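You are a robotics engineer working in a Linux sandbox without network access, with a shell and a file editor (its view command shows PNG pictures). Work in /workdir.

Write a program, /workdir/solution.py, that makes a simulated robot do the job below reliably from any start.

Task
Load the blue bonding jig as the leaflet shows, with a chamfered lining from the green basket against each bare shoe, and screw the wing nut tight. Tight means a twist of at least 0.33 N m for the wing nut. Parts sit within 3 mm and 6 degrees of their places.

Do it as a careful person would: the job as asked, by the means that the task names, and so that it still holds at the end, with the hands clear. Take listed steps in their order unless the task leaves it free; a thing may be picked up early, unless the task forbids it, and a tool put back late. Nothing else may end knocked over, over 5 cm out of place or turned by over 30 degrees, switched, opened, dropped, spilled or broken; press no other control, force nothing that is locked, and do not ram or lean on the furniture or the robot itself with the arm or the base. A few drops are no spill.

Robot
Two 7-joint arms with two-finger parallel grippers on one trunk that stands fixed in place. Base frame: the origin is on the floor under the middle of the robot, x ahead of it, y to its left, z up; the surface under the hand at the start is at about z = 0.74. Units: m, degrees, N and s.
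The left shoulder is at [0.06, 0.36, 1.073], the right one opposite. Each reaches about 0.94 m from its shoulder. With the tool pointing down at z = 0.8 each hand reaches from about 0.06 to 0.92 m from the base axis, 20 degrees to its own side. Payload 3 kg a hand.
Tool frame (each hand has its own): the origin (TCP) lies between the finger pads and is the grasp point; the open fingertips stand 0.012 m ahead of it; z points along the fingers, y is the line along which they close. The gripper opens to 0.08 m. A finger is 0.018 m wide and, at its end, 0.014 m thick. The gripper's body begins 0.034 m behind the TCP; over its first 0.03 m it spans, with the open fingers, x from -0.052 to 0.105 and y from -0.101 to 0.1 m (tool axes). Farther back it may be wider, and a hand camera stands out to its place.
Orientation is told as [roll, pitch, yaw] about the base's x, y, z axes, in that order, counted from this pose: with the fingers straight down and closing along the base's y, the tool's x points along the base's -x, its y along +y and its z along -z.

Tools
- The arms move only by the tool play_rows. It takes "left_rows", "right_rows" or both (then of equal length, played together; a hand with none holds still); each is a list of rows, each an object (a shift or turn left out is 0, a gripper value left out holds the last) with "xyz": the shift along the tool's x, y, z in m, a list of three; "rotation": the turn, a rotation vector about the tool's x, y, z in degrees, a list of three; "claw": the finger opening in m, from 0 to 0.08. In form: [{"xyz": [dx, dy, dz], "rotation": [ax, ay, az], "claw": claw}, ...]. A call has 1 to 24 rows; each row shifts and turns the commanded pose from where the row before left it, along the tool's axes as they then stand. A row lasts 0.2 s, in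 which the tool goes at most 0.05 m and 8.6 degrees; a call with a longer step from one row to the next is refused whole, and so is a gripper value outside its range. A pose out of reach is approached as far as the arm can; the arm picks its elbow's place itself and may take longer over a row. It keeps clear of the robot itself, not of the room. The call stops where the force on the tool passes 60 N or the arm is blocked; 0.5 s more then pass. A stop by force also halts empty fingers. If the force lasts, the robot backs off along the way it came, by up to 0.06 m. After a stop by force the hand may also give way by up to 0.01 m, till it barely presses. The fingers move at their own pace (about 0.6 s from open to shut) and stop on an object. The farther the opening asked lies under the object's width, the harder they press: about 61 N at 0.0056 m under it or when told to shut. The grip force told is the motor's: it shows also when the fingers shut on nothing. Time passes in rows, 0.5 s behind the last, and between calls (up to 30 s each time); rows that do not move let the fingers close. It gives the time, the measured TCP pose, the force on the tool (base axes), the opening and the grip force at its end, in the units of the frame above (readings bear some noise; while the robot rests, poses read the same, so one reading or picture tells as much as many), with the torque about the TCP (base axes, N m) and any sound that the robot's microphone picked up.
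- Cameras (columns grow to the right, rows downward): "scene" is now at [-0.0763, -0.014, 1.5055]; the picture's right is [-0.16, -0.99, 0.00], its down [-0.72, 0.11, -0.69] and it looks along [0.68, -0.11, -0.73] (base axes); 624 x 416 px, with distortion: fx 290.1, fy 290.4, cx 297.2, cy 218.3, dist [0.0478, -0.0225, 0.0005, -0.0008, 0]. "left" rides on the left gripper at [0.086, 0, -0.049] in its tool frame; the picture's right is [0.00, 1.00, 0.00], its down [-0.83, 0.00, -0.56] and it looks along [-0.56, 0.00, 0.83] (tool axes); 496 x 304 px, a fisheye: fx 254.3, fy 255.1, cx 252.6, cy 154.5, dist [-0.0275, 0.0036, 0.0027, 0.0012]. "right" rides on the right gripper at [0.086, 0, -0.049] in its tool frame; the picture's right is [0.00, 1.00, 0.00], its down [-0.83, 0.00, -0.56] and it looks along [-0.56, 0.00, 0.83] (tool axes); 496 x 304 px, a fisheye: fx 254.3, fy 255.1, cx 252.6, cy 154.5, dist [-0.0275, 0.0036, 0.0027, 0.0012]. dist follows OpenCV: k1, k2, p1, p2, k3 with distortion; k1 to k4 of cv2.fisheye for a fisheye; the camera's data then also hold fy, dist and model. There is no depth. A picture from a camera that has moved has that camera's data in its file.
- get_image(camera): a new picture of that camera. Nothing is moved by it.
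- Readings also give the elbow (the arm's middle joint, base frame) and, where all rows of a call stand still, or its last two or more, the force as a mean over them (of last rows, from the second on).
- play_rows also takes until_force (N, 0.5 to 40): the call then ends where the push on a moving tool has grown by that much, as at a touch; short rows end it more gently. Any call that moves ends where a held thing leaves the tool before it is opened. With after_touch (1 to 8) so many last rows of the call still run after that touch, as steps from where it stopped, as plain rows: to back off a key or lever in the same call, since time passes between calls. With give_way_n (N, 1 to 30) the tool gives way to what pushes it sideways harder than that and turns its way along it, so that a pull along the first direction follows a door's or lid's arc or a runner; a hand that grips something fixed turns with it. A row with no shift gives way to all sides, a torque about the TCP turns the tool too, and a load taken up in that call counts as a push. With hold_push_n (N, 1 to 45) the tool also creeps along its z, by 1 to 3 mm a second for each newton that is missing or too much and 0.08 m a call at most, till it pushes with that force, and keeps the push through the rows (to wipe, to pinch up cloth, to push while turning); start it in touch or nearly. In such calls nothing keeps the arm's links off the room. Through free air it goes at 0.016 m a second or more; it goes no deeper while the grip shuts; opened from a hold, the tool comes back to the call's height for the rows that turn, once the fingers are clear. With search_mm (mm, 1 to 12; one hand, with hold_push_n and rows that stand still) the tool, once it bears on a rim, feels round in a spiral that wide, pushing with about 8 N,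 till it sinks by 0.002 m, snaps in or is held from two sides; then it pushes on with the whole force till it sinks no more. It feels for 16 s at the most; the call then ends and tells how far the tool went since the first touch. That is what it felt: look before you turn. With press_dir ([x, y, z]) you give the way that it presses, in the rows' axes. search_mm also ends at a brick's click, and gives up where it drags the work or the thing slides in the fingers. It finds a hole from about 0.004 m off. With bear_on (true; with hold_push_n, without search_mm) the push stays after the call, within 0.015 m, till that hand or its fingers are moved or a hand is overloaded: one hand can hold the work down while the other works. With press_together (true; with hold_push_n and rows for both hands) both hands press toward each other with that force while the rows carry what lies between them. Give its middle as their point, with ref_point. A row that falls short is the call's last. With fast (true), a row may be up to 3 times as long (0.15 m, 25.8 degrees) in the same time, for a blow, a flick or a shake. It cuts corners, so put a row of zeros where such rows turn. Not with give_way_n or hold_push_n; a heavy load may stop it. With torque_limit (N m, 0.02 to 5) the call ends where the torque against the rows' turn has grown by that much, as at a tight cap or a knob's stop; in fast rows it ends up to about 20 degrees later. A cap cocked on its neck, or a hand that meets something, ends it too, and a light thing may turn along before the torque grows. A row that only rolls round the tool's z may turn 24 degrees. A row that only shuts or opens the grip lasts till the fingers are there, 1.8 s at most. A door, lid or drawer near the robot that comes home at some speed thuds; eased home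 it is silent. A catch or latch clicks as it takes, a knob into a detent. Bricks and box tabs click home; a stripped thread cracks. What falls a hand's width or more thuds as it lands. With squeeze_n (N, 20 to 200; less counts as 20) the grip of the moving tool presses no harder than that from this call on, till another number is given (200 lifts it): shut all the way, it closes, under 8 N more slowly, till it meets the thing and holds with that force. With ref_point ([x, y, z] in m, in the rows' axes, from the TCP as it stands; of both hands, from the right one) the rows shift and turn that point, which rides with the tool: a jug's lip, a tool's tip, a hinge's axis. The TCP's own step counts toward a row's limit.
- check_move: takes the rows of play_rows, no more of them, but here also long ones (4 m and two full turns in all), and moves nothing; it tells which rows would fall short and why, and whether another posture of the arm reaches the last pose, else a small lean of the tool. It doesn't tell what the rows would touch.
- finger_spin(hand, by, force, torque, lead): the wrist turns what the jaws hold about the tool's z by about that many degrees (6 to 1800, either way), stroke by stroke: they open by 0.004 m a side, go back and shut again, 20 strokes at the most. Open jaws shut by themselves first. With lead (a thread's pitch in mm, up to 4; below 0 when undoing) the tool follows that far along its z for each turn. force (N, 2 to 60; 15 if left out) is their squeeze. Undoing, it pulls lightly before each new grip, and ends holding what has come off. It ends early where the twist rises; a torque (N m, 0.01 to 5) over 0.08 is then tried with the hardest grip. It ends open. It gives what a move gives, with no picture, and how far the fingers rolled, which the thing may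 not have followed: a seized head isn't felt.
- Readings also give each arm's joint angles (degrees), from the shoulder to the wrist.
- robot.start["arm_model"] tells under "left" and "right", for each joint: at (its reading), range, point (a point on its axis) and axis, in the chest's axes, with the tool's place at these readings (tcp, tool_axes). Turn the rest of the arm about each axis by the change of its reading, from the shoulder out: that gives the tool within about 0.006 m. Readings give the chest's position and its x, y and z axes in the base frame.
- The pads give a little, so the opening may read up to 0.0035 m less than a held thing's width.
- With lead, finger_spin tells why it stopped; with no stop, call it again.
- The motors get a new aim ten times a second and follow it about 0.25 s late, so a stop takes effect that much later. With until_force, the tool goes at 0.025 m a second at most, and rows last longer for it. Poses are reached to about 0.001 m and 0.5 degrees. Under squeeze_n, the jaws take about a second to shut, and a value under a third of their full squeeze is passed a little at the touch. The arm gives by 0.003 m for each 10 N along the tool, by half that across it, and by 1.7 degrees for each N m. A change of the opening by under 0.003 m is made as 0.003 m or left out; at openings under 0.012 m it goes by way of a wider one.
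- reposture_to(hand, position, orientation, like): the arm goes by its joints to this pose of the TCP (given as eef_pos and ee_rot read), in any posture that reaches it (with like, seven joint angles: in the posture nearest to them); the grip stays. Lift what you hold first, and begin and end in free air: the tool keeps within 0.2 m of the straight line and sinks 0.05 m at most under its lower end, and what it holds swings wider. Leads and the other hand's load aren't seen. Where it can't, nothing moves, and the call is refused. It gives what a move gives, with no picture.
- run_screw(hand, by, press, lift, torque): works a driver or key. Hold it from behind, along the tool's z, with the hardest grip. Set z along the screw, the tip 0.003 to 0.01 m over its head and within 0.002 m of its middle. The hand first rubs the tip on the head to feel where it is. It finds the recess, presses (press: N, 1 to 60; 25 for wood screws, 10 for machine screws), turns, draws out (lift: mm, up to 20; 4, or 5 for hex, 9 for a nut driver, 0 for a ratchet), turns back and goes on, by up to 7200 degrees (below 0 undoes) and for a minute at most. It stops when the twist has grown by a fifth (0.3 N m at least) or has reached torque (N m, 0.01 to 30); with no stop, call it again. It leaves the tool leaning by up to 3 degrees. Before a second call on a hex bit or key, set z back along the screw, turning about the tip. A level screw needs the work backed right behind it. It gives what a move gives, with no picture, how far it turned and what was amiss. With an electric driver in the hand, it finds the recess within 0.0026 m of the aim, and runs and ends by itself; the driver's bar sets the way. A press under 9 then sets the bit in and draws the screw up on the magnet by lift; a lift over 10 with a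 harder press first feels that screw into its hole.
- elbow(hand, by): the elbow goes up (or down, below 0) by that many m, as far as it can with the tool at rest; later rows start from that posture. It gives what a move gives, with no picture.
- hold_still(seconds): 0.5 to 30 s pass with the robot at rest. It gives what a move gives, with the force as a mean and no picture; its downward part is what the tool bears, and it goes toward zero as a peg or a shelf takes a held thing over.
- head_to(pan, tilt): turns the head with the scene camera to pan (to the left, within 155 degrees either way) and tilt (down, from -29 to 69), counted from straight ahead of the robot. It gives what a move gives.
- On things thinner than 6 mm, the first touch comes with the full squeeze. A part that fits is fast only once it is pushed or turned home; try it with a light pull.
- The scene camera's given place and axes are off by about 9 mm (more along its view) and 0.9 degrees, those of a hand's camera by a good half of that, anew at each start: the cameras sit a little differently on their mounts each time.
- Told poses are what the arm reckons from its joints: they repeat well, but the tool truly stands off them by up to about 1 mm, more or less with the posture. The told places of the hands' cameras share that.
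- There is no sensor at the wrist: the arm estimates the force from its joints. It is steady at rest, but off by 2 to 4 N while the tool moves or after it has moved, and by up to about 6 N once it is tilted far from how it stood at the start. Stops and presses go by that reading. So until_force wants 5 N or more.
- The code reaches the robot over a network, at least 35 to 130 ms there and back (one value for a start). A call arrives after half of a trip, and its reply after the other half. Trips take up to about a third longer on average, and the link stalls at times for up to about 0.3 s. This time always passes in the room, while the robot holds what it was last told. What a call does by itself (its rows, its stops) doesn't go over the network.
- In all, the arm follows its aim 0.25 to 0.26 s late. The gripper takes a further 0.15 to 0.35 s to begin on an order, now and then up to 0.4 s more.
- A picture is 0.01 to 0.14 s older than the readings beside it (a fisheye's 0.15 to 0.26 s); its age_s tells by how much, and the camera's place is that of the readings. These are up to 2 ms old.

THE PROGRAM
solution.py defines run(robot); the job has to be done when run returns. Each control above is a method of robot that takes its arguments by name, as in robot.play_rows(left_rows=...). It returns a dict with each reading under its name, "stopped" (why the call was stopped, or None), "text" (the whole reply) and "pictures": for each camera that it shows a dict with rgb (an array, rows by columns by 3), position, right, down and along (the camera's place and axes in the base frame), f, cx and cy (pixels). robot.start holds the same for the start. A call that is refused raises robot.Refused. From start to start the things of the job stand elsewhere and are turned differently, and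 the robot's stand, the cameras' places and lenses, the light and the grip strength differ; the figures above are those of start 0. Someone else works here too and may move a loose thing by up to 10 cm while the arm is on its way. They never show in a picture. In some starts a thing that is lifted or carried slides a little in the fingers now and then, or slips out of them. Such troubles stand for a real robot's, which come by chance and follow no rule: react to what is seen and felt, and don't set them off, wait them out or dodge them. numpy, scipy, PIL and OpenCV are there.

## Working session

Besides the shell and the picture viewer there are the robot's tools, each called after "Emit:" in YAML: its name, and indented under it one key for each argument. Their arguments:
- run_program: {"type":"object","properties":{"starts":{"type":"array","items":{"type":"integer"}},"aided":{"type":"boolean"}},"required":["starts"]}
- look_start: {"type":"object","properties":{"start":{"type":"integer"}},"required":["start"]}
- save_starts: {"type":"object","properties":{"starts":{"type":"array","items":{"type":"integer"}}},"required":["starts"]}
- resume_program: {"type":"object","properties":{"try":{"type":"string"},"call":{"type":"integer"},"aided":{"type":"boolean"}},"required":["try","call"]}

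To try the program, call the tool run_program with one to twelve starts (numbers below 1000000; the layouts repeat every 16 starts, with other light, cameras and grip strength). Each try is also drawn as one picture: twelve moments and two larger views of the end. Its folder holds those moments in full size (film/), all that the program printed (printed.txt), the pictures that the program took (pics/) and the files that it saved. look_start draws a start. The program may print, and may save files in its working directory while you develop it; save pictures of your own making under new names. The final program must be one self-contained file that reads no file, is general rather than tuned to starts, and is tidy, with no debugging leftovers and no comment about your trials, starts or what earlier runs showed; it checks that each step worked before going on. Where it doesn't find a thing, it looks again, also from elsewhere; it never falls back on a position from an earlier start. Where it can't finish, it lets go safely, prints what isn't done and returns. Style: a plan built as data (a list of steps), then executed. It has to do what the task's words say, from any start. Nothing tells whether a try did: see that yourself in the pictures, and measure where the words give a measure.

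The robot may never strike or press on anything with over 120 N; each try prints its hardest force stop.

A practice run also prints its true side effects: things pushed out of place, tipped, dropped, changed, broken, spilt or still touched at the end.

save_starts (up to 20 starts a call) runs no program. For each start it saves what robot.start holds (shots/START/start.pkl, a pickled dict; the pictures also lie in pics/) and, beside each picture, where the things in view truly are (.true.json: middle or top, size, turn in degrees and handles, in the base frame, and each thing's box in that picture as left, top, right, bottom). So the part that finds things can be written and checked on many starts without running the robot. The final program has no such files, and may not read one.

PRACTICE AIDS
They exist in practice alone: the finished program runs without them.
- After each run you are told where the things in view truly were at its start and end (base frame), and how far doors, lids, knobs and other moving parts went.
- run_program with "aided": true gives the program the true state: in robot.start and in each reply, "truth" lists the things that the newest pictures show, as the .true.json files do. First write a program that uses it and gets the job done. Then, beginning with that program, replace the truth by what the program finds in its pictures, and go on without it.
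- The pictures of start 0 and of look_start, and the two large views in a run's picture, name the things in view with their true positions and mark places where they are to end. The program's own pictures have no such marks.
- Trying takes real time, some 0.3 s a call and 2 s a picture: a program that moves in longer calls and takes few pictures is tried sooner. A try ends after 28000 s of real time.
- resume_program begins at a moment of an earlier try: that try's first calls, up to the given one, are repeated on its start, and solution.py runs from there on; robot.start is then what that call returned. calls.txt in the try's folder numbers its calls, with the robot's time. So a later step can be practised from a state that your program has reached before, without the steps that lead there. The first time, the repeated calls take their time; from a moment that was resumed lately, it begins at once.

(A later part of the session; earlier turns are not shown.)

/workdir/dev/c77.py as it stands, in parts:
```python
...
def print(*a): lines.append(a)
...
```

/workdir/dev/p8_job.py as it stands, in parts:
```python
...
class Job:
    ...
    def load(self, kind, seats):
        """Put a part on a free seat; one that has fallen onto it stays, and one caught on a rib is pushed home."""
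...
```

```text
truly, parts that move: brown mailer left inner wall turns from 90 (shut) to 0 (open) degrees: 0 at the start, 0 to 0 on the way, 0 at the end; brown mailer left wall top turns from 90 (shut) to 0 (open) degrees: 0 at the start, 0 to 0 on the way, 0 at the end; door lever turns from 0 (shut) to 40 (open) degrees: -0 at the start, -0 to -0 on the way, -0 at the end; door turns from 0 (shut) to 100 (open) degrees: 0 at the start, 0 to 0 on the way, 0 at the end; brown mailer left front ear turns from 90 (shut) to 0 (open) degrees: -0 at the start, -0 to -0 on the way, -0 at the end; brown mailer left outer wall turns from 90 (shut) to 0 (open) degrees: 0 at the start, 0 to 0 on the way, 0 at the end; brown mailer left back ear turns from 90 (shut) to 0 (open) degrees: 0 at the start, 0 to 0 on the way, 0 at the end
Done: find the jig.
Done: find the parts.
Done: put the first shoe on its pins.
Done: put the second shoe on its pins.
Done: put the third shoe on its pins.
Done: lay the clamp ring round the shoes.
Done: stand the first lining between a shoe and the ring.
Done: stand the second lining between a shoe and the ring.
Done: stand the third lining between a shoe and the ring.
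Done: put the spreader cone on the stud.
Done: put the washer on the cone.
Done: start the wing nut on its thread.
Done: screw the wing nut tight.

start 124: the program ran to its end; ended at 593 s after 309 calls; force stops 0; side effects: none; picture: runs/061_start124/film.png
truly, at the start (base frame, m): clamp ring middle [0.849, -0.159, 0.747], turned 142.0 degrees; spreader cone middle [0.823, 0.045, 0.753], turned 136.0 degrees; chamfered lining middle [0.486, 0.118, 0.753], turned 23.0 degrees; bare clutch shoe middle [0.679, -0.168, 0.75], turned 91.0 degrees; chamfered lining middle [0.53, 0.153, 0.753], turned 30.0 degrees; bare clutch shoe middle [0.658, -0.273, 0.75], turned 21.0 degrees; chamfered lining middle [0.583, 0.171, 0.753], turned 37.0 degrees; bare clutch shoe middle [0.772, -0.363, 0.75], turned 130.0 degrees; thick washer middle [0.542, -0.077, 0.754], turned 156.0 degrees; wing nut middle [0.799, -0.052, 0.751], turned -91.0 degrees; green basket middle [0.534, 0.15, 0.778], turned 29.0 degrees; washer rest middle [0.542, -0.077, 0.746], turned -24.0 degrees; leaflet middle [0.91, 0.191, 0.873], turned -47.0 degrees; red-taped bundle middle [0.871, -0.315, 0.75], turned -62.0 degrees
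truly, at the end (base frame, m): clamp ring middle [0.655, -0.041, 0.761], turned 122.0 degrees; spreader cone middle [0.655, -0.041, 0.774], turned 25.0 degrees; chamfered lining middle [0.701, -0.057, 0.764], turned -20.0 degrees; bare clutch shoe middle [0.65, -0.009, 0.764], turned 100.0 degrees; chamfered lining middle [0.647, 0.006, 0.764], turned 101.0 degrees; bare clutch shoe middle [0.686, -0.053, 0.764], turned -21.0 degrees; chamfered lining middle [0.618, -0.07, 0.764], turned -140.0 degrees; bare clutch shoe middle [0.631, -0.062, 0.764], turned -140.0 degrees; thick washer middle [0.655, -0.042, 0.789], turned -120.0 degrees; wing nut middle [0.655, -0.041, 0.802], turned -13.0 degrees; door middle [0.491, 0.98, 0.999], turned to 0.0 degrees (shut 0.0, open 100.0); door lever middle [0.675, 0.758, 1.021], turned to -0.0 degrees (shut 0.0, open 40.0)
truly, parts that move: door turns from 0 (shut) to 100 (open) degrees: 0 at the start, 0 to 0 on the way, 0 at the end; door lever turns from 0 (shut) to 40 (open) degrees: -0 at the start, -0 to -0 on the way, -0 at the end; brown mailer left inner wall turns from 90 (shut) to 0 (open) degrees: 0 at the start, 0 to 0 on the way, 0 at the end; brown mailer left wall top turns from 90 (shut) to 0 (open) degrees: 0 at the start, 0 to 0 on the way, 0 at the end; brown mailer left outer wall turns from 90 (shut) to 0 (open) degrees: 0 at the start, 0 to 0 on the way, 0 at the end; brown mailer left front ear turns from 90 (shut) to 0 (open) degrees: -0 at the start, -0 to -0 on the way, -0 at the end; brown mailer left back ear turns from 90 (shut) to 0 (open) degrees: 0 at the start, 0 to 0 on the way, 0 at the end
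Done: find the jig.
Done: find the parts.
Done: put the first shoe on its pins.
Done: put the second shoe on its pins.
Done: put the third shoe on its pins.
Done: lay the clamp ring round the shoes.
Done: stand the first lining between a shoe and the ring.
Done: stand the second lining between a shoe and the ring.
Done: stand the third lining between a shoe and the ring.
Done: put the spreader cone on the stud.
Done: put the washer on the cone.
Done: start the wing nut on its thread.
Done: screw the wing nut tight.

start 125: the program ran to its end; ended at 580 s after 287 calls; force stops 0; side effects: none; picture: runs/061_start125/film.png
truly, at the start (base frame, m): clamp ring middle [0.836, -0.004, 0.752], turned -117.0 degrees; spreader cone middle [0.659, 0.195, 0.759], turned 93.0 degrees; chamfered lining middle [0.391, 0.173, 0.758], turned 41.0 degrees; bare clutch shoe middle [0.649, -0.043, 0.755], turned 115.0 degrees; chamfered lining middle [0.421, 0.22, 0.758], turned 48.0 degrees; bare clutch shoe middle [0.698, -0.12, 0.755], turned -42.0 degrees; chamfered lining middle [0.465, 0.254, 0.758], turned 55.0 degrees; bare clutch shoe middle [0.766, -0.158, 0.755], turned -41.0 degrees; thick washer middle [0.496, 0.045, 0.759], turned 129.0 degrees; wing nut middle [0.735, 0.135, 0.757], turned 8.0 degrees; green basket middle [0.425, 0.218, 0.783], turned 47.0 degrees; washer rest middle [0.496, 0.045, 0.751], turned -51.0 degrees
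truly, at the end (base frame, m): clamp ring middle [0.636, 0.077, 0.766], turned -158.0 degrees; spreader cone middle [0.635, 0.078, 0.779], turned 79.0 degrees; chamfered lining middle [0.604, 0.042, 0.769], turned -131.0 degrees; bare clutch shoe middle [0.625, 0.108, 0.769], turned 108.0 degrees; chamfered lining middle [0.62, 0.123, 0.769], turned 110.0 degrees; bare clutch shoe middle [0.667, 0.071, 0.769], turned -12.0 degrees; chamfered lining middle [0.682, 0.066, 0.769], turned -13.0 degrees; bare clutch shoe middle [0.613, 0.054, 0.769], turned -132.0 degrees; thick washer middle [0.636, 0.078, 0.794], turned -94.0 degrees; wing nut middle [0.635, 0.078, 0.808], turned 7.0 degrees; door lever middle [0.546, 0.872, 1.026], turned to -0.0 degrees (shut 0.0, open 40.0); door middle [0.332, 1.067, 1.004], turned to 0.0 degrees (shut 0.0, open 100.0)
truly, parts that move: door lever turns from 0 (shut) to 40 (open) degrees: -0 at the start, -0 to -0 on the way, -0 at the end; door turns from 0 (shut) to 100 (open) degrees: 0 at the start, 0 to 0 on the way, 0 at the end; brown mailer left inner wall turns from 90 (shut) to 0 (open) degrees: 0 at the start, 0 to 0 on the way, 0 at the end; brown mailer left outer wall turns from 90 (shut) to 0 (open) degrees: 0 at the start, 0 to 0 on the way, 0 at the end; brown mailer left front ear turns from 90 (shut) to 0 (open) degrees: -0 at the start, -0 to -0 on the way, -0 at the end; brown mailer left back ear turns from 90 (shut) to 0 (open) degrees: 0 at the start, 0 to 0 on the way, 0 at the end
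Done: find the jig.
Done: find the parts.
Done: put the first shoe on its pins.
Done: put the second shoe on its pins.
Done: put the third shoe on its pins.
Done: lay the clamp ring round the shoes.
Done: stand the first lining between a shoe and the ring.
Done: stand the second lining between a shoe and the ring.
Done: stand the third lining between a shoe and the ring.
Done: put the spreader cone on the stud.
Done: put the washer on the cone.
Done: start the wing nut on its thread.
Done: screw the wing nut tight.
```

View /workdir/runs/061_start114/film.png

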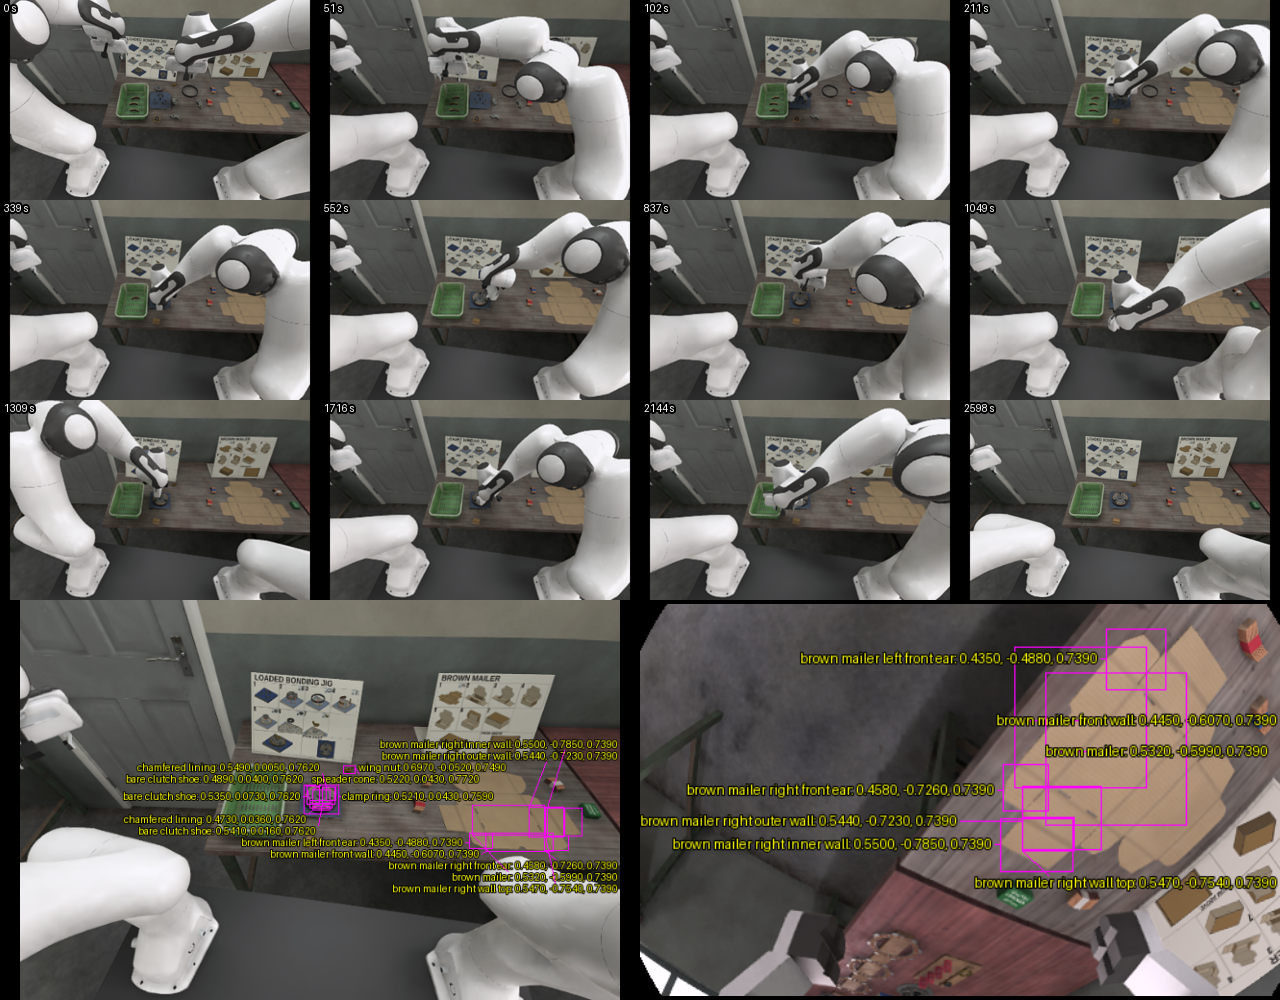

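View /workdir/runs/061_start118/film.png

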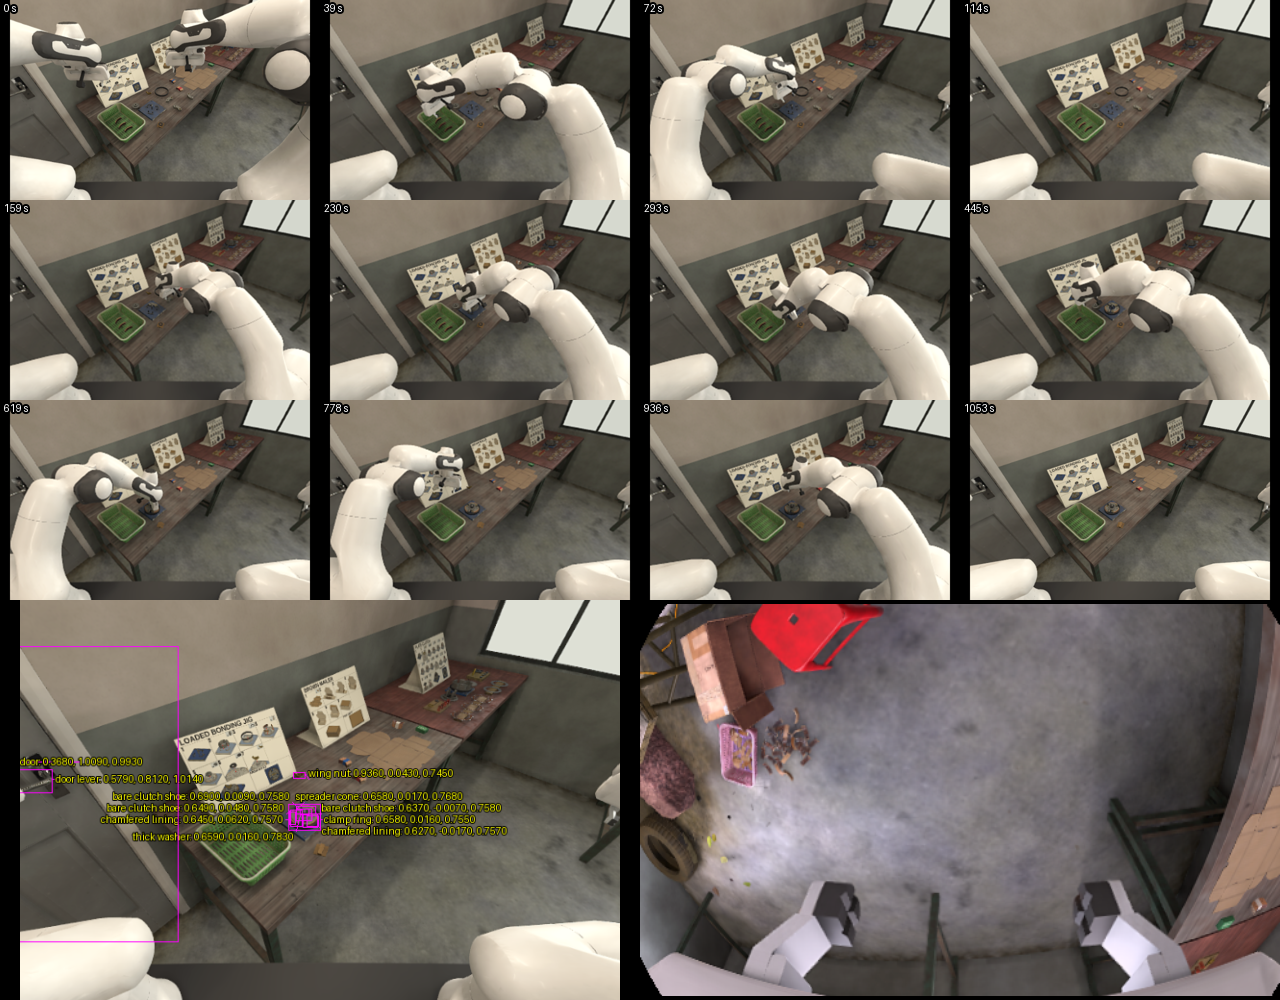

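```bash
cd /workdir && cat dev/pp.py dev/devrun.py dev/t3.py dev/t15.py build.sh tr.sh; ls runs/061_start114 runs/061_start114/pics | head -30; ls runs/061_start114/pics | wc -l; head -20 runs/061_start114/calls.txt | cut -c1-250
```

```text
import sys,glob,cv2,numpy as np
ims=[]
for i in sys.argv[2:]:
    f=glob.glob(f'/workdir/runs/{sys.argv[1]}/pics/{int(i):03d}_*.png')[0]; p=cv2.imread(f)[::-1,::-1].copy()
    p=cv2.resize(p,(546,334) if len(sys.argv)>6 else (794,486),interpolation=cv2.INTER_CUBIC); cv2.putText(p,i,(4,18),0,0.6,(0,255,255),2); ims.append(p)
c=3 if len(sys.argv)>6 else 2
while len(ims)%c: ims.append(ims[0]*0)
cv2.imwrite('/workdir/v/a.png',np.vstack([np.hstack(ims[i:i+c]) for i in range(0,len(ims),c)]))


import builtins
_LOG = []
def print(*a):
    line = " ".join(map(str, a)); _LOG.append(line)
    open("dbg.txt", "a").write(line + "\n")
    if not line.startswith(("DBG", "==", "   [")): builtins.print(line[:400])


class Recorder:
    def __init__(self, robot):
        self.robot, self.start, self.Refused, self.log, self.n = robot, robot.start, robot.Refused, [], 0
        self.log.append(("start", {}, self.strip(robot.start)))

    @staticmethod
    def strip(r):
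        r = dict(r)
        r["pictures"] = {k: {a: (cv2.imencode(".png", b)[1] if a == "rgb" else b) for a, b in p.items()} for k, p in r.get("pictures", {}).items()}
        return r

    def __getattr__(self, name):
        def call(**kw):
            r = getattr(self.robot, name)(**kw)
            self.n += 1
            self.log.append((name, kw, self.strip(r)))
            if r.get("stopped"): print("   [%d] stopped:" % self.n, r["stopped"])
            if name == "get_image": print("   [%d] picture" % self.n)
            odd = [l for l in r.get("text", "").splitlines() if not l.startswith(("left_", "right_", "chest", "head", "time", "taken", "left joints", "right joints", "stopped"))]
            if odd: print("   [%d]" % self.n, odd)
            return r
        return call


def dump_state(job):
    b = job.bench
    P = lambda p: p and (p.kind.name, p.pose, p.quality, p.tumbled)
    return dict(jig=b.jig, table=b.table, basket=P(b.basket), rest=b.rest, boards=b.boards, loose=[P(p) for p in b.loose], placed=[P(p) for p in b.placed],
                ground=list(b.ground), astray=P(b.astray), active=job.active and job.active.side, hands=[(h.mount, h.calibrated, h.aim, h.pose, h.opening) for h in job.hands])


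def load_state(job, s):
    b = job.bench
    K = {k.name: k for k in (SHOES, RINGS, LININGS, CONES, WASHERS, NUTS, BASKETS)}
    P = lambda p: p and Part(K[p[0]], *p[1:])
    b.jig, b.table, b.basket, b.rest, b.boards, b.ground = s["jig"], s["table"], P(s["basket"]), s["rest"], s["boards"], list(s.get("ground", s.get("vacated")))
    b.astray = P(s.get("astray"))
    b.loose, b.placed = [P(p) for p in s["loose"]], [P(p) for p in s["placed"]]
    for h, x in zip(job.hands, s["hands"]):
        h.mount, h.calibrated, h.aim, h.pose, h.opening = x
        if h.side == s["active"]: job.active = h


def unstrip(r):
    r = dict(r)
    r["pictures"] = {k: {a: (cv2.imdecode(b, -1) if a == "rgb" else b) for a, b in p.items()} for k, p in r.get("pictures", {}).items()}
    return r


RESUME = None
def run(robot):
    import pickle, time, traceback
    np.set_printoptions(precision=2, suppress=True, linewidth=170, legacy="1.25")
    rec, states, first = Recorder(robot), {}, 0
    try:
        if RESUME:
            old = pickle.load(open(f"/workdir/runs/{RESUME[0]}/log.pkl", "rb")); first = RESUME[1]
            rec.n = old["states"][first][0]; rec.log = old["log"][:rec.n + 1]; rec.start = unstrip(rec.log[0][2]); states = {k: v for k, v in old["states"].items() if k < first}
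        job = Job(rec)
        if RESUME: load_state(job, old["states"][first][1])
        if first == 99: first = max(states)
        result = "ALL DONE"
        for i, (words, *step) in list(enumerate(PLAN))[first:]:
            states[i] = rec.n, dump_state(job)
            print("== step", i, words, "call", rec.n, "cpu", round(time.process_time()))
            if not job.carry_out(*step):
                result = "NOT DONE " + words; break
        states[99] = rec.n, dump_state(job)
        job.withdraw()
    except Exception:
        print(traceback.format_exc()); result = "CRASH " + traceback.format_exc()[-300:]
    finally:
        pickle.dump(dict(log=rec.log, states=states), open("log.pkl", "wb"))
    print(result)


RESUME = None
def run(robot):
    import pickle, time, traceback
    np.set_printoptions(precision=2, suppress=True, linewidth=170, legacy="1.25")
    rec, states = Recorder(robot), {}
    try:
        old = pickle.load(open("/workdir/runs/055_start101/log.pkl", "rb")); now = robot.start
        rec.log = old["log"][:1]; rec.start = unstrip(rec.log[0][2])
        job = Job(rec); b = job.bench
        load_state(job, old["states"][7][1]); b.placed.pop()
        for h in job.hands: h.read(now); h.aim = h.pose
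        b.astray = Part(LININGS, b.basket.pose @ shift(x=-0.04))
        result = "ALL DONE"
        for i, (words, *step) in list(enumerate(PLAN))[6:9]:
            states[i] = rec.n, dump_state(job)
            print("== step", i, words, "call", rec.n, "cpu", round(time.process_time()))
            if not job.carry_out(*step):
                result = "NOT DONE " + words; break
        states[99] = rec.n, dump_state(job)
        job.withdraw()
    except Exception:
        print(traceback.format_exc()); result = "CRASH " + traceback.format_exc()[-300:]
    finally:
        pickle.dump(dict(log=rec.log, states=states), open("log.pkl", "wb"))
    print(result)
#!/bin/bash
cd /workdir; cat dev/p[0-9]*_*.py dev/devrun.py dev/$1.py > solution.py
if [ -n "$2" ]; then sed -i "s/^RESUME = None/RESUME = ('$2', $3)/" solution.py; python -c "
import pickle; print('resume call', pickle.load(open('runs/$2/log.pkl','rb'))['states'][$3][0])"; fi
python -c "import solution"
python dev/lint.py
#!/bin/bash
# compact trace
grep -v "^   \[.*\] \[" runs/$1/dbg.txt | grep "shove\|choose\|Trouble\|width\|fallen\|== step\|DONE\|stopped\|DROP" | cut -c1-${2:-110}
runs/061_start114:
calls.txt
film
film.png
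pics
printed.txt
solution.py

runs/061_start114/pics:
000_left.json
000_left.png
000_right.json
000_right.png
000_scene.json
000_scene.png
004_scene.json
004_scene.png
007_right.json
007_right.png
010_right.json
010_right.png
013_right.json
013_right.png
016_right.json
016_right.png
018_right.json
018_right.png
021_right.json
021_right.png
023_right.json
546
1 4.0 s play_rows
2 7.1 s play_rows
3 7.1 s get_image
4 12.9 s play_rows
5 13.0 s get_image
6 23.3 s play_rows
7 23.4 s get_image
8 29.0 s play_rows
9 29.1 s get_image
10 35.0 s play_rows
11 35.1 s get_image
12 39.0 s play_rows
13 39.1 s get_image
14 44.9 s play_rows
15 44.9 s get_image
16 47.9 s play_rows
17 48.0 s get_image
18 51.3 s play_rows
19 51.4 s get_image
20 54.2 s play_rows
```

```bash
cd /workdir && python - <<'E'
import glob,json,re
for r in ('061_start114',):
    calls={int(l.split()[0]):l.split()[1] for l in open(f'runs/{r}/calls.txt')}
    for f in sorted(glob.glob(f'runs/{r}/pics/*.json')):
        n=int(f.split('/')[-1][:3])
        if n>330: break
        d=json.load(open(f))
        print(f.split('/')[-1][:-5],calls.get(n),[round(x,3) for x in d['position']],end=' | ')
E
grep -v "play_rows$\|get_image$" runs/061_start114/calls.txt | head
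```

```text
000_left None [0.501, 0.346, 1.081] | 000_right None [0.394, -0.071, 1.076] | 000_scene None [-0.083, 0.011, 1.496] | 004_scene 12.9 [-0.083, 0.011, 1.496] | 007_right 23.4 [0.5, 0.022, 0.971] | 010_right 35.0 [0.492, 0.063, 0.938] | 013_right 39.1 [0.426, -0.041, 0.882] | 016_right 47.9 [0.532, 0.008, 0.935] | 018_right 51.3 [0.542, -0.062, 0.904] | 021_right 54.2 [0.402, 0.132, 0.997] | 023_right 61.5 [0.479, 0.152, 1.06] | 026_right 64.1 [0.393, 0.213, 1.061] | 028_right 67.4 [0.512, -0.101, 1.013] | 031_right 73.2 [0.546, -0.316, 0.866] | 033_right 78.0 [0.546, -0.316, 0.824] | 041_right 86.6 [0.588, -0.052, 0.849] | 048_right 97.9 [0.588, -0.052, 0.88] | 051_right 101.6 [0.538, -0.149, 0.866] | 053_right 104.5 [0.538, -0.149, 0.825] | 061_right 113.9 [0.498, -0.008, 0.85] | 070_right 130.4 [0.497, -0.008, 0.887] | 073_right 133.1 [0.478, -0.085, 0.866] | 075_right 135.8 [0.477, -0.086, 0.825] | 090_right 172.3 [0.348, 0.014, 0.94] | 092_right 175.1 [0.42, -0.032, 0.963] | 094_right 179.9 [0.459, -0.11, 0.941] | 097_right 185.2 [0.36, -0.021, 0.848] | 099_right 197.2 [0.362, -0.02, 0.817] | 108_right 211.2 [0.56, -0.207, 0.819] | 116_right 220.3 [0.406, -0.081, 0.941] | 119_right 229.1 [0.465, -0.142, 0.963] | 121_right 230.2 [0.484, -0.227, 0.941] | 124_right 234.1 [0.429, -0.165, 0.866] | 126_right 237.0 [0.43, -0.166, 0.824] | 135_right 252.6 [0.578, 0.047, 0.849] | 141_right 268.1 [0.575, 0.048, 0.887] | 144_right 270.1 [0.566, -0.242, 0.861] | 146_right 273.0 [0.567, -0.242, 0.818] | 155_right 292.3 [0.471, -0.048, 0.847] | 163_right 317.5 [0.47, -0.049, 0.889] | 166_right 321.4 [0.402, 0.135, 0.998] | 168_right 322.5 [0.456, 0.139, 0.878] | 170_right 326.4 [0.456, 0.137, 0.837] | 179_right 345.0 [0.616, 0.037, 0.862] | 182_right 349.6 [0.623, 0.034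, 0.858] | 190_right 365.3 [0.622, 0.033, 0.891] | 193_right 373.0 [0.504, 0.014, 0.91] | 196_right 378.9 [0.424, 0.29, 0.875] | 199_right 383.4 [0.424, 0.289, 0.841] | 206_right 394.5 [0.477, -0.041, 0.862] | 213_right 404.4 [0.473, -0.041, 0.897] | 215_right 406.3 [0.554, 0.029, 0.91] | 218_right 414.2 [0.522, 0.144, 0.876] | 220_right 417.4 [0.523, 0.144, 0.841] | 228_right 431.1 [0.487, -0.045, 0.861] | 236_right 474.6 [0.487, -0.046, 0.898] | 238_right 477.4 [0.584, -0.068, 0.911] | 240_right 480.9 [0.704, 0.003, 0.873] | 242_right 483.1 [0.704, 0.004, 0.829] | 250_right 514.9 [0.528, -0.043, 0.892] | 257_right 551.8 [0.529, -0.042, 0.893] | 260_right 558.9 [0.387, -0.043, 0.852] | 262_right 561.6 [0.256, 0.042, 0.94] | 264_right 580.3 [0.336, 0.011, 0.963] | 266_right 582.0 [0.387, -0.058, 0.942] | 274_right 609.9 [0.4, 0.171, 0.998] | 276_right 628.4 [0.495, 0.142, 1.045] | 278_right 631.0 [0.352, 0.237, 1.044] | 283_right 666.3 [0.36, 0.054, 0.94] | 286_right 674.2 [0.434, 0.013, 0.963] | 288_right 676.9 [0.475, -0.064, 0.941] | 291_right 698.9 [0.513, 0.071, 0.94] | 293_right 701.3 [0.548, -0.005, 0.951] | 295_right 703.8 [0.609, -0.064, 0.941] | 298_right 724.1 [0.546, -0.09, 0.862] | 300_right 726.8 [0.411, 0.028, 0.94] | 302_right 746.7 [0.48, -0.022, 0.963] | 304_right 749.1 [0.513, -0.102, 0.94] | 306_right 751.9 [0.417, 0.113, 0.94] | 309_right 769.8 [0.46, 0.093, 0.952] | 311_right 772.5 [0.532, 0.049, 0.941] | 313_right 775.1 [0.565, 0.042, 0.941] | 315_right 794.2 [0.595, -0.038, 0.952] | 317_right 796.9 [0.649, -0.102, 0.94] | 320_right 834.2 [0.258, 0.005, 0.939] | 322_right 837.0 [0.337, -0.029, 0.963] | 324_right 839.6 [0.385, -0.101, 0.941] | 327_right 842.3 [0.562, 0.029, 0.895] | 329_right 864.0 [0.376, 0.067, 0.941] | 
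```

```bash
cd /workdir && python dev/pp.py 061_start114 28 73 90 92 94 97 99 108 116 119 260 264; sed -n 72,116p runs/061_start114/calls.txt | tr '\n' ';'
```

```text
72 133.1 s play_rows;73 133.1 s get_image;74 135.7 s play_rows;75 135.8 s get_image;76 150.8 s play_rows;77 150.8 s get_image;78 152.4 s play_rows;79 152.5 s get_image;80 153.5 s play_rows;81 154.5 s play_rows;82 155.4 s play_rows;83 158.4 s play_rows;84 159.6 s play_rows;85 161.3 s play_rows;86 165.7 s play_rows;87 165.8 s get_image;88 166.9 s play_rows;89 170.9 s play_rows;90 172.3 s play_rows;91 173.9 s play_rows;92 175.1 s play_rows;93 179.8 s play_rows;94 179.9 s get_image;95 182.5 s play_rows;96 182.6 s get_image;97 185.2 s play_rows;98 185.2 s get_image;99 197.2 s play_rows;100 197.3 s get_image;101 198.8 s play_rows;102 198.9 s get_image;103 199.9 s play_rows;104 200.9 s play_rows;105 202.8 s play_rows;106 204.0 s play_rows;107 205.8 s play_rows;108 211.2 s play_rows;109 212.6 s play_rows;110 212.6 s get_image;111 214.5 s play_rows;112 216.3 s play_rows;113 217.5 s play_rows;114 219.1 s play_rows;115 220.2 s play_rows;116 220.3 s get_image;
```

View /workdir/v/a.png

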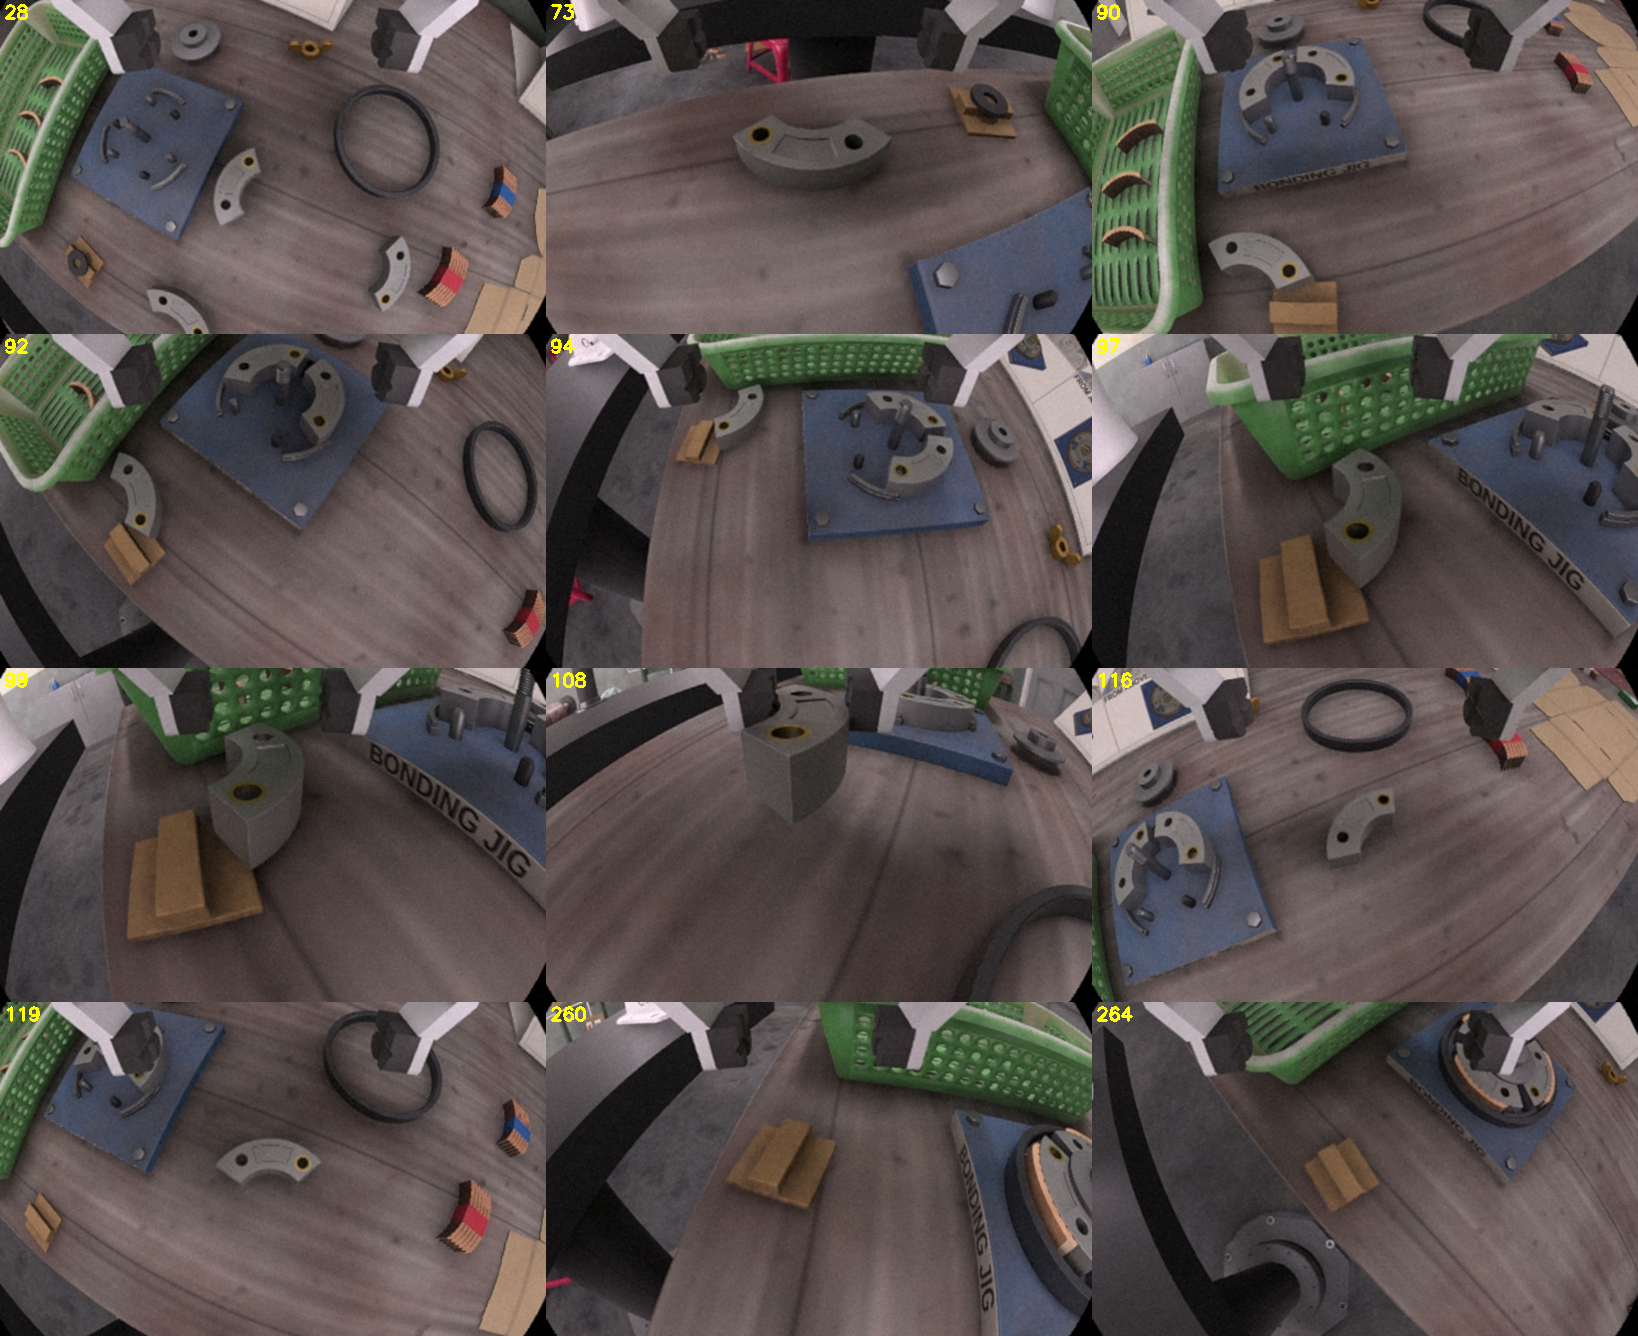

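```bash
cd /workdir && python - <<'E'
import glob,json,re
for r in ('061_start118',):
    for f in sorted(glob.glob(f'runs/{r}/pics/*.json')):
        n=int(f.split('/')[-1][:3])
        if n<300: continue
        d=json.load(open(f))
        print(f.split('/')[-1][:-5],[round(x,2) for x in d['position']],end=' | ')
E
```

```text
306_left [0.66, 0.09, 0.9] | 308_left [0.44, 0.0, 0.86] | 310_left [0.44, -0.0, 0.82] | 318_left [0.63, 0.1, 0.87] | 327_left [0.63, 0.1, 0.9] | 329_left [0.76, 0.08, 0.81] | 331_left [0.76, 0.07, 0.78] | 341_left [0.73, 0.17, 0.89] | 343_left [0.71, 0.1, 0.91] | 345_left [0.68, 0.04, 0.89] | 348_left [0.68, 0.16, 0.94] | 350_left [0.63, 0.09, 0.95] | 352_left [0.6, 0.0, 0.94] | 355_left [0.74, 0.06, 0.86] | 357_left [0.7, -0.01, 0.88] | 359_left [0.68, -0.0, 0.86] | 361_left [0.69, 0.04, 0.92] | 364_left [0.6, -0.03, 0.93] | 366_left [0.56, -0.14, 0.91] | 368_left [0.66, 0.3, 0.94] | 370_left [0.66, 0.21, 0.96] | 373_left [0.61, 0.13, 0.94] | 375_left [0.54, 0.16, 0.94] | 377_left [0.51, 0.07, 0.96] | 380_left [0.45, 0.02, 0.94] | 383_right [0.73, -0.21, 0.9] | 385_right [0.71, -0.27, 0.89] | 388_right [0.78, -0.37, 0.9] | 390_right [0.46, -0.06, 0.92] | 392_right [0.51, -0.12, 0.94] | 394_right [0.53, -0.2, 0.92] | 397_right [0.67, -0.05, 0.89] | 399_right [0.61, -0.14, 0.97] | 401_right [0.57, 0.08, 0.92] | 403_right [0.71, -0.27, 0.95] | 405_right [0.5, -0.13, 0.99] | 407_right [0.8, -0.28, 0.89] | 410_left [0.36, 0.35, 0.94] | 412_left [0.37, -0.05, 1.01] | 414_left [0.35, 0.22, 1.01] | 417_right [0.64, -0.4, 0.99] | 419_right [0.35, -0.27, 0.99] | 422_right [0.49, -0.4, 0.99] | 425_left [0.35, 0.48, 1.01] | 427_left [0.68, 0.01, 0.88] | 429_left [0.68, 0.01, 0.96] | 431_left [0.56, -0.17, 0.91] | 433_left [0.67, 0.16, 0.96] | 435_left [0.51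, -0.12, 0.96] | 437_left [0.72, 0.13, 0.91] | 439_left [0.72, 0.09, 0.96] | 441_left [0.74, -0.08, 0.96] | 443_left [0.69, 0.24, 0.96] | 447_right [0.73, -0.19, 0.89] | 449_right [0.51, -0.08, 0.94] | 
```

```bash
cd /workdir && python dev/pp.py 061_start118 329 331 341 343 345 355 357 359 437
```

```text
(no output)
```

View /workdir/v/a.png

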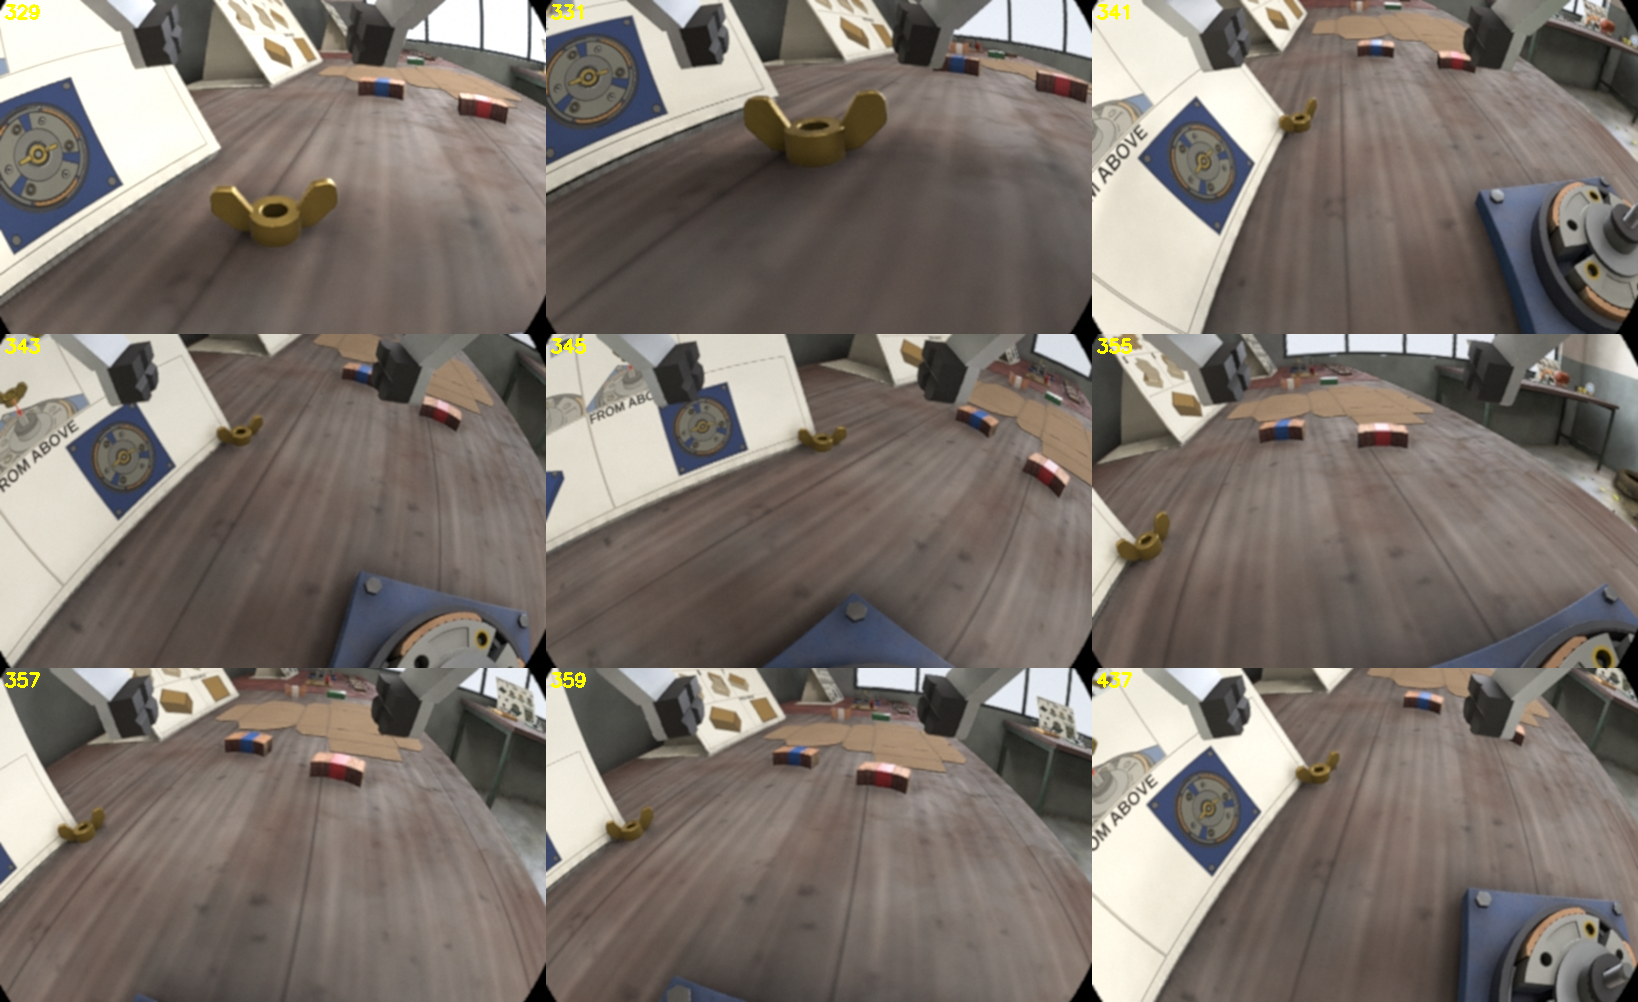

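```bash
cd /workdir && cat dev/t3.py | head; cat dev/ed.py; cat dev/sh.py; cat dev/t17.py; cat dev/lg.py dev/base.py dev/cs.py | head -90
```

```text
RESUME = None
def run(robot):
    import pickle, time, traceback
    np.set_printoptions(precision=2, suppress=True, linewidth=170, legacy="1.25")
    rec, states, first = Recorder(robot), {}, 0
    try:
        if RESUME:
            old = pickle.load(open(f"/workdir/runs/{RESUME[0]}/log.pkl", "rb")); first = RESUME[1]
class F:
    def __init__(s,n): s.n='/workdir/dev/'+n; s.s=open(s.n).read()
    def __enter__(s): return s
    def __exit__(s,t,*a):
        if t is None: open(s.n,'w').write(s.s)
    def rep(s,a,b):
        assert s.s.count(a)==1,(s.s.count(a),a); s.s=s.s.replace(a,b)
    def between(s,a,b,new):
        i=s.s.index(a); k=s.s.index(b,i) if b else len(s.s); s.s=s.s[:i]+new+s.s[k:]
from lg import *
r=Run(sys.argv[1]); ids=list(map(int,sys.argv[2:])); r.show(ids,cols=3,scale=1.1)


RESUME = None
def run(robot):
    import pickle, time, traceback
    np.set_printoptions(precision=1, suppress=True, linewidth=170, legacy="1.25")
    rec, states = Recorder(robot), {}
    try:
        job = Job(rec); b = job.bench
        rng = np.random.default_rng(int(abs(robot.start["left_eef_pos"][0]) * 1e4 + robot.start["pictures"]["left"]["f"] * 100))
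        carry_to, drops = job.carry_to, [0]
        def dropping(way, height):
            others = [p for p in b.known(LININGS) if b.in_basket(p.middle)]
            if drops[0] >= 2 or way.part.kind is not LININGS or not others: return carry_to(way, height)
            drops[0] += 1; h = way.hand
            o = others[rng.integers(len(others))]
            goal = raised(h.aim, rng.uniform(45, 70))
            goal = shift(*((o.middle - carry(goal @ way.held, LINING.middle))[:2] + rng.normal(0, 0.012, 2)), 0) @ goal @ turn(z=rng.normal(0, 15))
            job.travel(h, goal, carry(way.held, LINING.points))
            b.astray.pose = h.pose @ way.held; h.grip(way.grip.width + 20); job.holding = False; job.way = None
            raise Trouble("DROP")
        job.carry_to = dropping
        result = "ALL DONE"
        for i, (words, *step) in list(enumerate(PLAN))[:9]:
            states[i] = rec.n, dump_state(job)
            print("== step", i, words, "call", rec.n, "cpu", round(time.process_time()))
            if not job.carry_out(*step):
                result = "NOT DONE " + words; break
        print(result)
    except Exception:
        print(traceback.format_exc()[-380:])
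    finally:
        states[99] = rec.n, dump_state(job)
        pickle.dump(dict(log=rec.log, states=states), open("log.pkl", "wb"))
from dv import *
exec(open('/workdir/dev/devrun.py').read()); del print
class Fake:
    Refused=KeyError
    def __init__(s,start): s.start=start
class Run:
    def __init__(s,name):
        s.name=name
        d=pickle.load(open(glob.glob(f'/workdir/runs/{name}/log.pkl')[0],'rb')); s.log,s.states=d['log'],d['states']
        s.start=unstrip(s.log[0][2])
    def job(s,step=None):
        j=Job(Fake(s.start)); load_state(j,s.states[max(s.states) if step is None else step][1]); return j
    def pics(s): return [i for i,l in enumerate(s.log) if l[0]=='get_image']
    def view(s,i,step=None):
        j=s.job(step); side=s.log[i][1]['camera']; r=unstrip(s.log[i][2])
        if side=='scene': return View(r['pictures'][side])
        h=[h for h in j.hands if h.side==side][0]
        k=i
        while side+'_grip_width' not in s.log[k][2]: k-=1
        h.read(s.log[k][2])
        class R:
            def get_image(self,camera): return r
        h.robot=R(); return h.look()
    def show(s,ids,out='/workdir/v/a.png',cols=2,scale=1.6,crop=None,g=1.2):
        ims=[]
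        for i in ids:
            p=list(unstrip(s.log[i][2])['pictures'].values())[0]['rgb'][:,:,::-1]
            if s.log[i][1].get('camera')!='scene': p=p[::-1,::-1]
            else: p=cv2.resize(p,(496,304))
            if crop: p=p[crop[1]:crop[3],crop[0]:crop[2]]
            p=cv2.resize(gain(p,g),None,fx=scale,fy=scale,interpolation=cv2.INTER_CUBIC); cv2.putText(p,str(i),(4,18),0,0.6,(0,255,255),2); ims.append(p)
        mont(ims,out,cols,1,False)
import numpy as np, cv2, pickle
from scipy.spatial.transform import Rotation as Rot
R0 = np.diag([-1.0, 1.0, -1.0])
def rpy(r,p,y): return Rot.from_euler('xyz',[r,p,y],degrees=True).as_matrix()@R0
class Bot:
    def __init__(s, robot):
        s.r=robot; s.last=robot.start; s.n=0
    def pose(s,h):
        return np.array(s.last[h+'_eef_pos']), rpy(*s.last[h+'_ee_rot'])
    def call(s,name,**k):
        r=getattr(s.r,name)(**k); s.last={**s.last,**r}; return r
    def rows(s,h,p1,R1,step=0.045,turn=8.0,claw=None):
        p0,Ra=s.pose(h)
        rv=Rot.from_matrix(Ra.T@R1).as_rotvec(degrees=True)
        n=max(1,int(np.ceil(max(np.linalg.norm(p1-p0)/step,np.linalg.norm(rv)/turn))))
        rows=[];R=Ra
        for i in range(n):
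            row={'xyz':(R.T@(p1-p0)/n).tolist(),'rotation':(rv/n).tolist()}
            if claw is not None: row['claw']=claw
            rows.append(row); R=R@Rot.from_rotvec(rv/n,degrees=True).as_matrix()
        return rows
    def move(s,h,p1,R1=None,step=0.045,turn=8.0,claw=None,**k):
        p1=np.array(p1,float)
        if R1 is None: R1=s.pose(h)[1]
        rows=s.rows(h,p1,R1,step,turn,claw)
        for i in range(0,len(rows),24):
            r=s.call('play_rows',**{h+'_rows':rows[i:i+24]},**k)
            if r['stopped']: print('stopped',r['stopped']); break
        return r
    def shot(s,cam,name=None):
        r=s.call('get_image',camera=cam)
        return r['pictures'][cam]
CAM_P=np.array([0.086,0,-0.049])
CAM_R=np.array([[0,1,0],[-0.8268,0,-0.5625],[-0.5625,0,0.8268]]).T
def cam_pose(eye,target,up=(0,0,1)):
    a=np.array(target,float)-eye; a/=np.linalg.norm(a)
    d=np.array(up,float); d=d-a*(d@a); d/=np.linalg.norm(d)
    r=np.cross(d,a)
    R=np.array([r,d,a]).T@CAM_R.T
    return eye-R@CAM_P,R
class View:
    def __init__(s,pic):
        s.rgb=pic['rgb']; s.p=np.array(pic['position'],float)
        M=np.array([pic['right'],pic['down'],pic['along']],float).T
        U,_,Vt=np.linalg.svd(M); s.R=U@Vt
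        s.K=np.array([[pic['f'],0,pic['cx']],[0,pic.get('fy',pic['f']),pic['cy']],[0,0,1.]])
        s.D=np.array(pic['dist'],float); s.fish=pic['model']=='fisheye'
    def project(s,P):
        P=np.asarray(P,float); c=(P.reshape(-1,3)-s.p)@s.R
        if s.fish:
            r=np.hypot(c[:,0],c[:,1])+1e-12; t=np.arctan2(r,c[:,2]); t2=t*t
            k=t*(1+t2*(s.D[0]+t2*(s.D[1]+t2*(s.D[2]+t2*s.D[3]))))/r
            xy=c[:,:2]*k[:,None]
            uv=xy*[s.K[0,0],s.K[1,1]]+s.K[:2,2]
        else:
            uv=cv2.projectPoints(c,np.zeros(3),np.zeros(3),s.K,s.D)[0][:,0]
        return uv.reshape(P.shape[:-1]+(2,))
    def rays(s,uv):
```

```bash
cd /workdir && export OMP_NUM_THREADS=1 OPENBLAS_NUM_THREADS=1 && sed 's/^RESUME = None/RESUME = None\nATTEMPTS = 3/' dev/t3.py > dev/t18.py && ./build.sh t18
```

```text
unused {'WING'}
```

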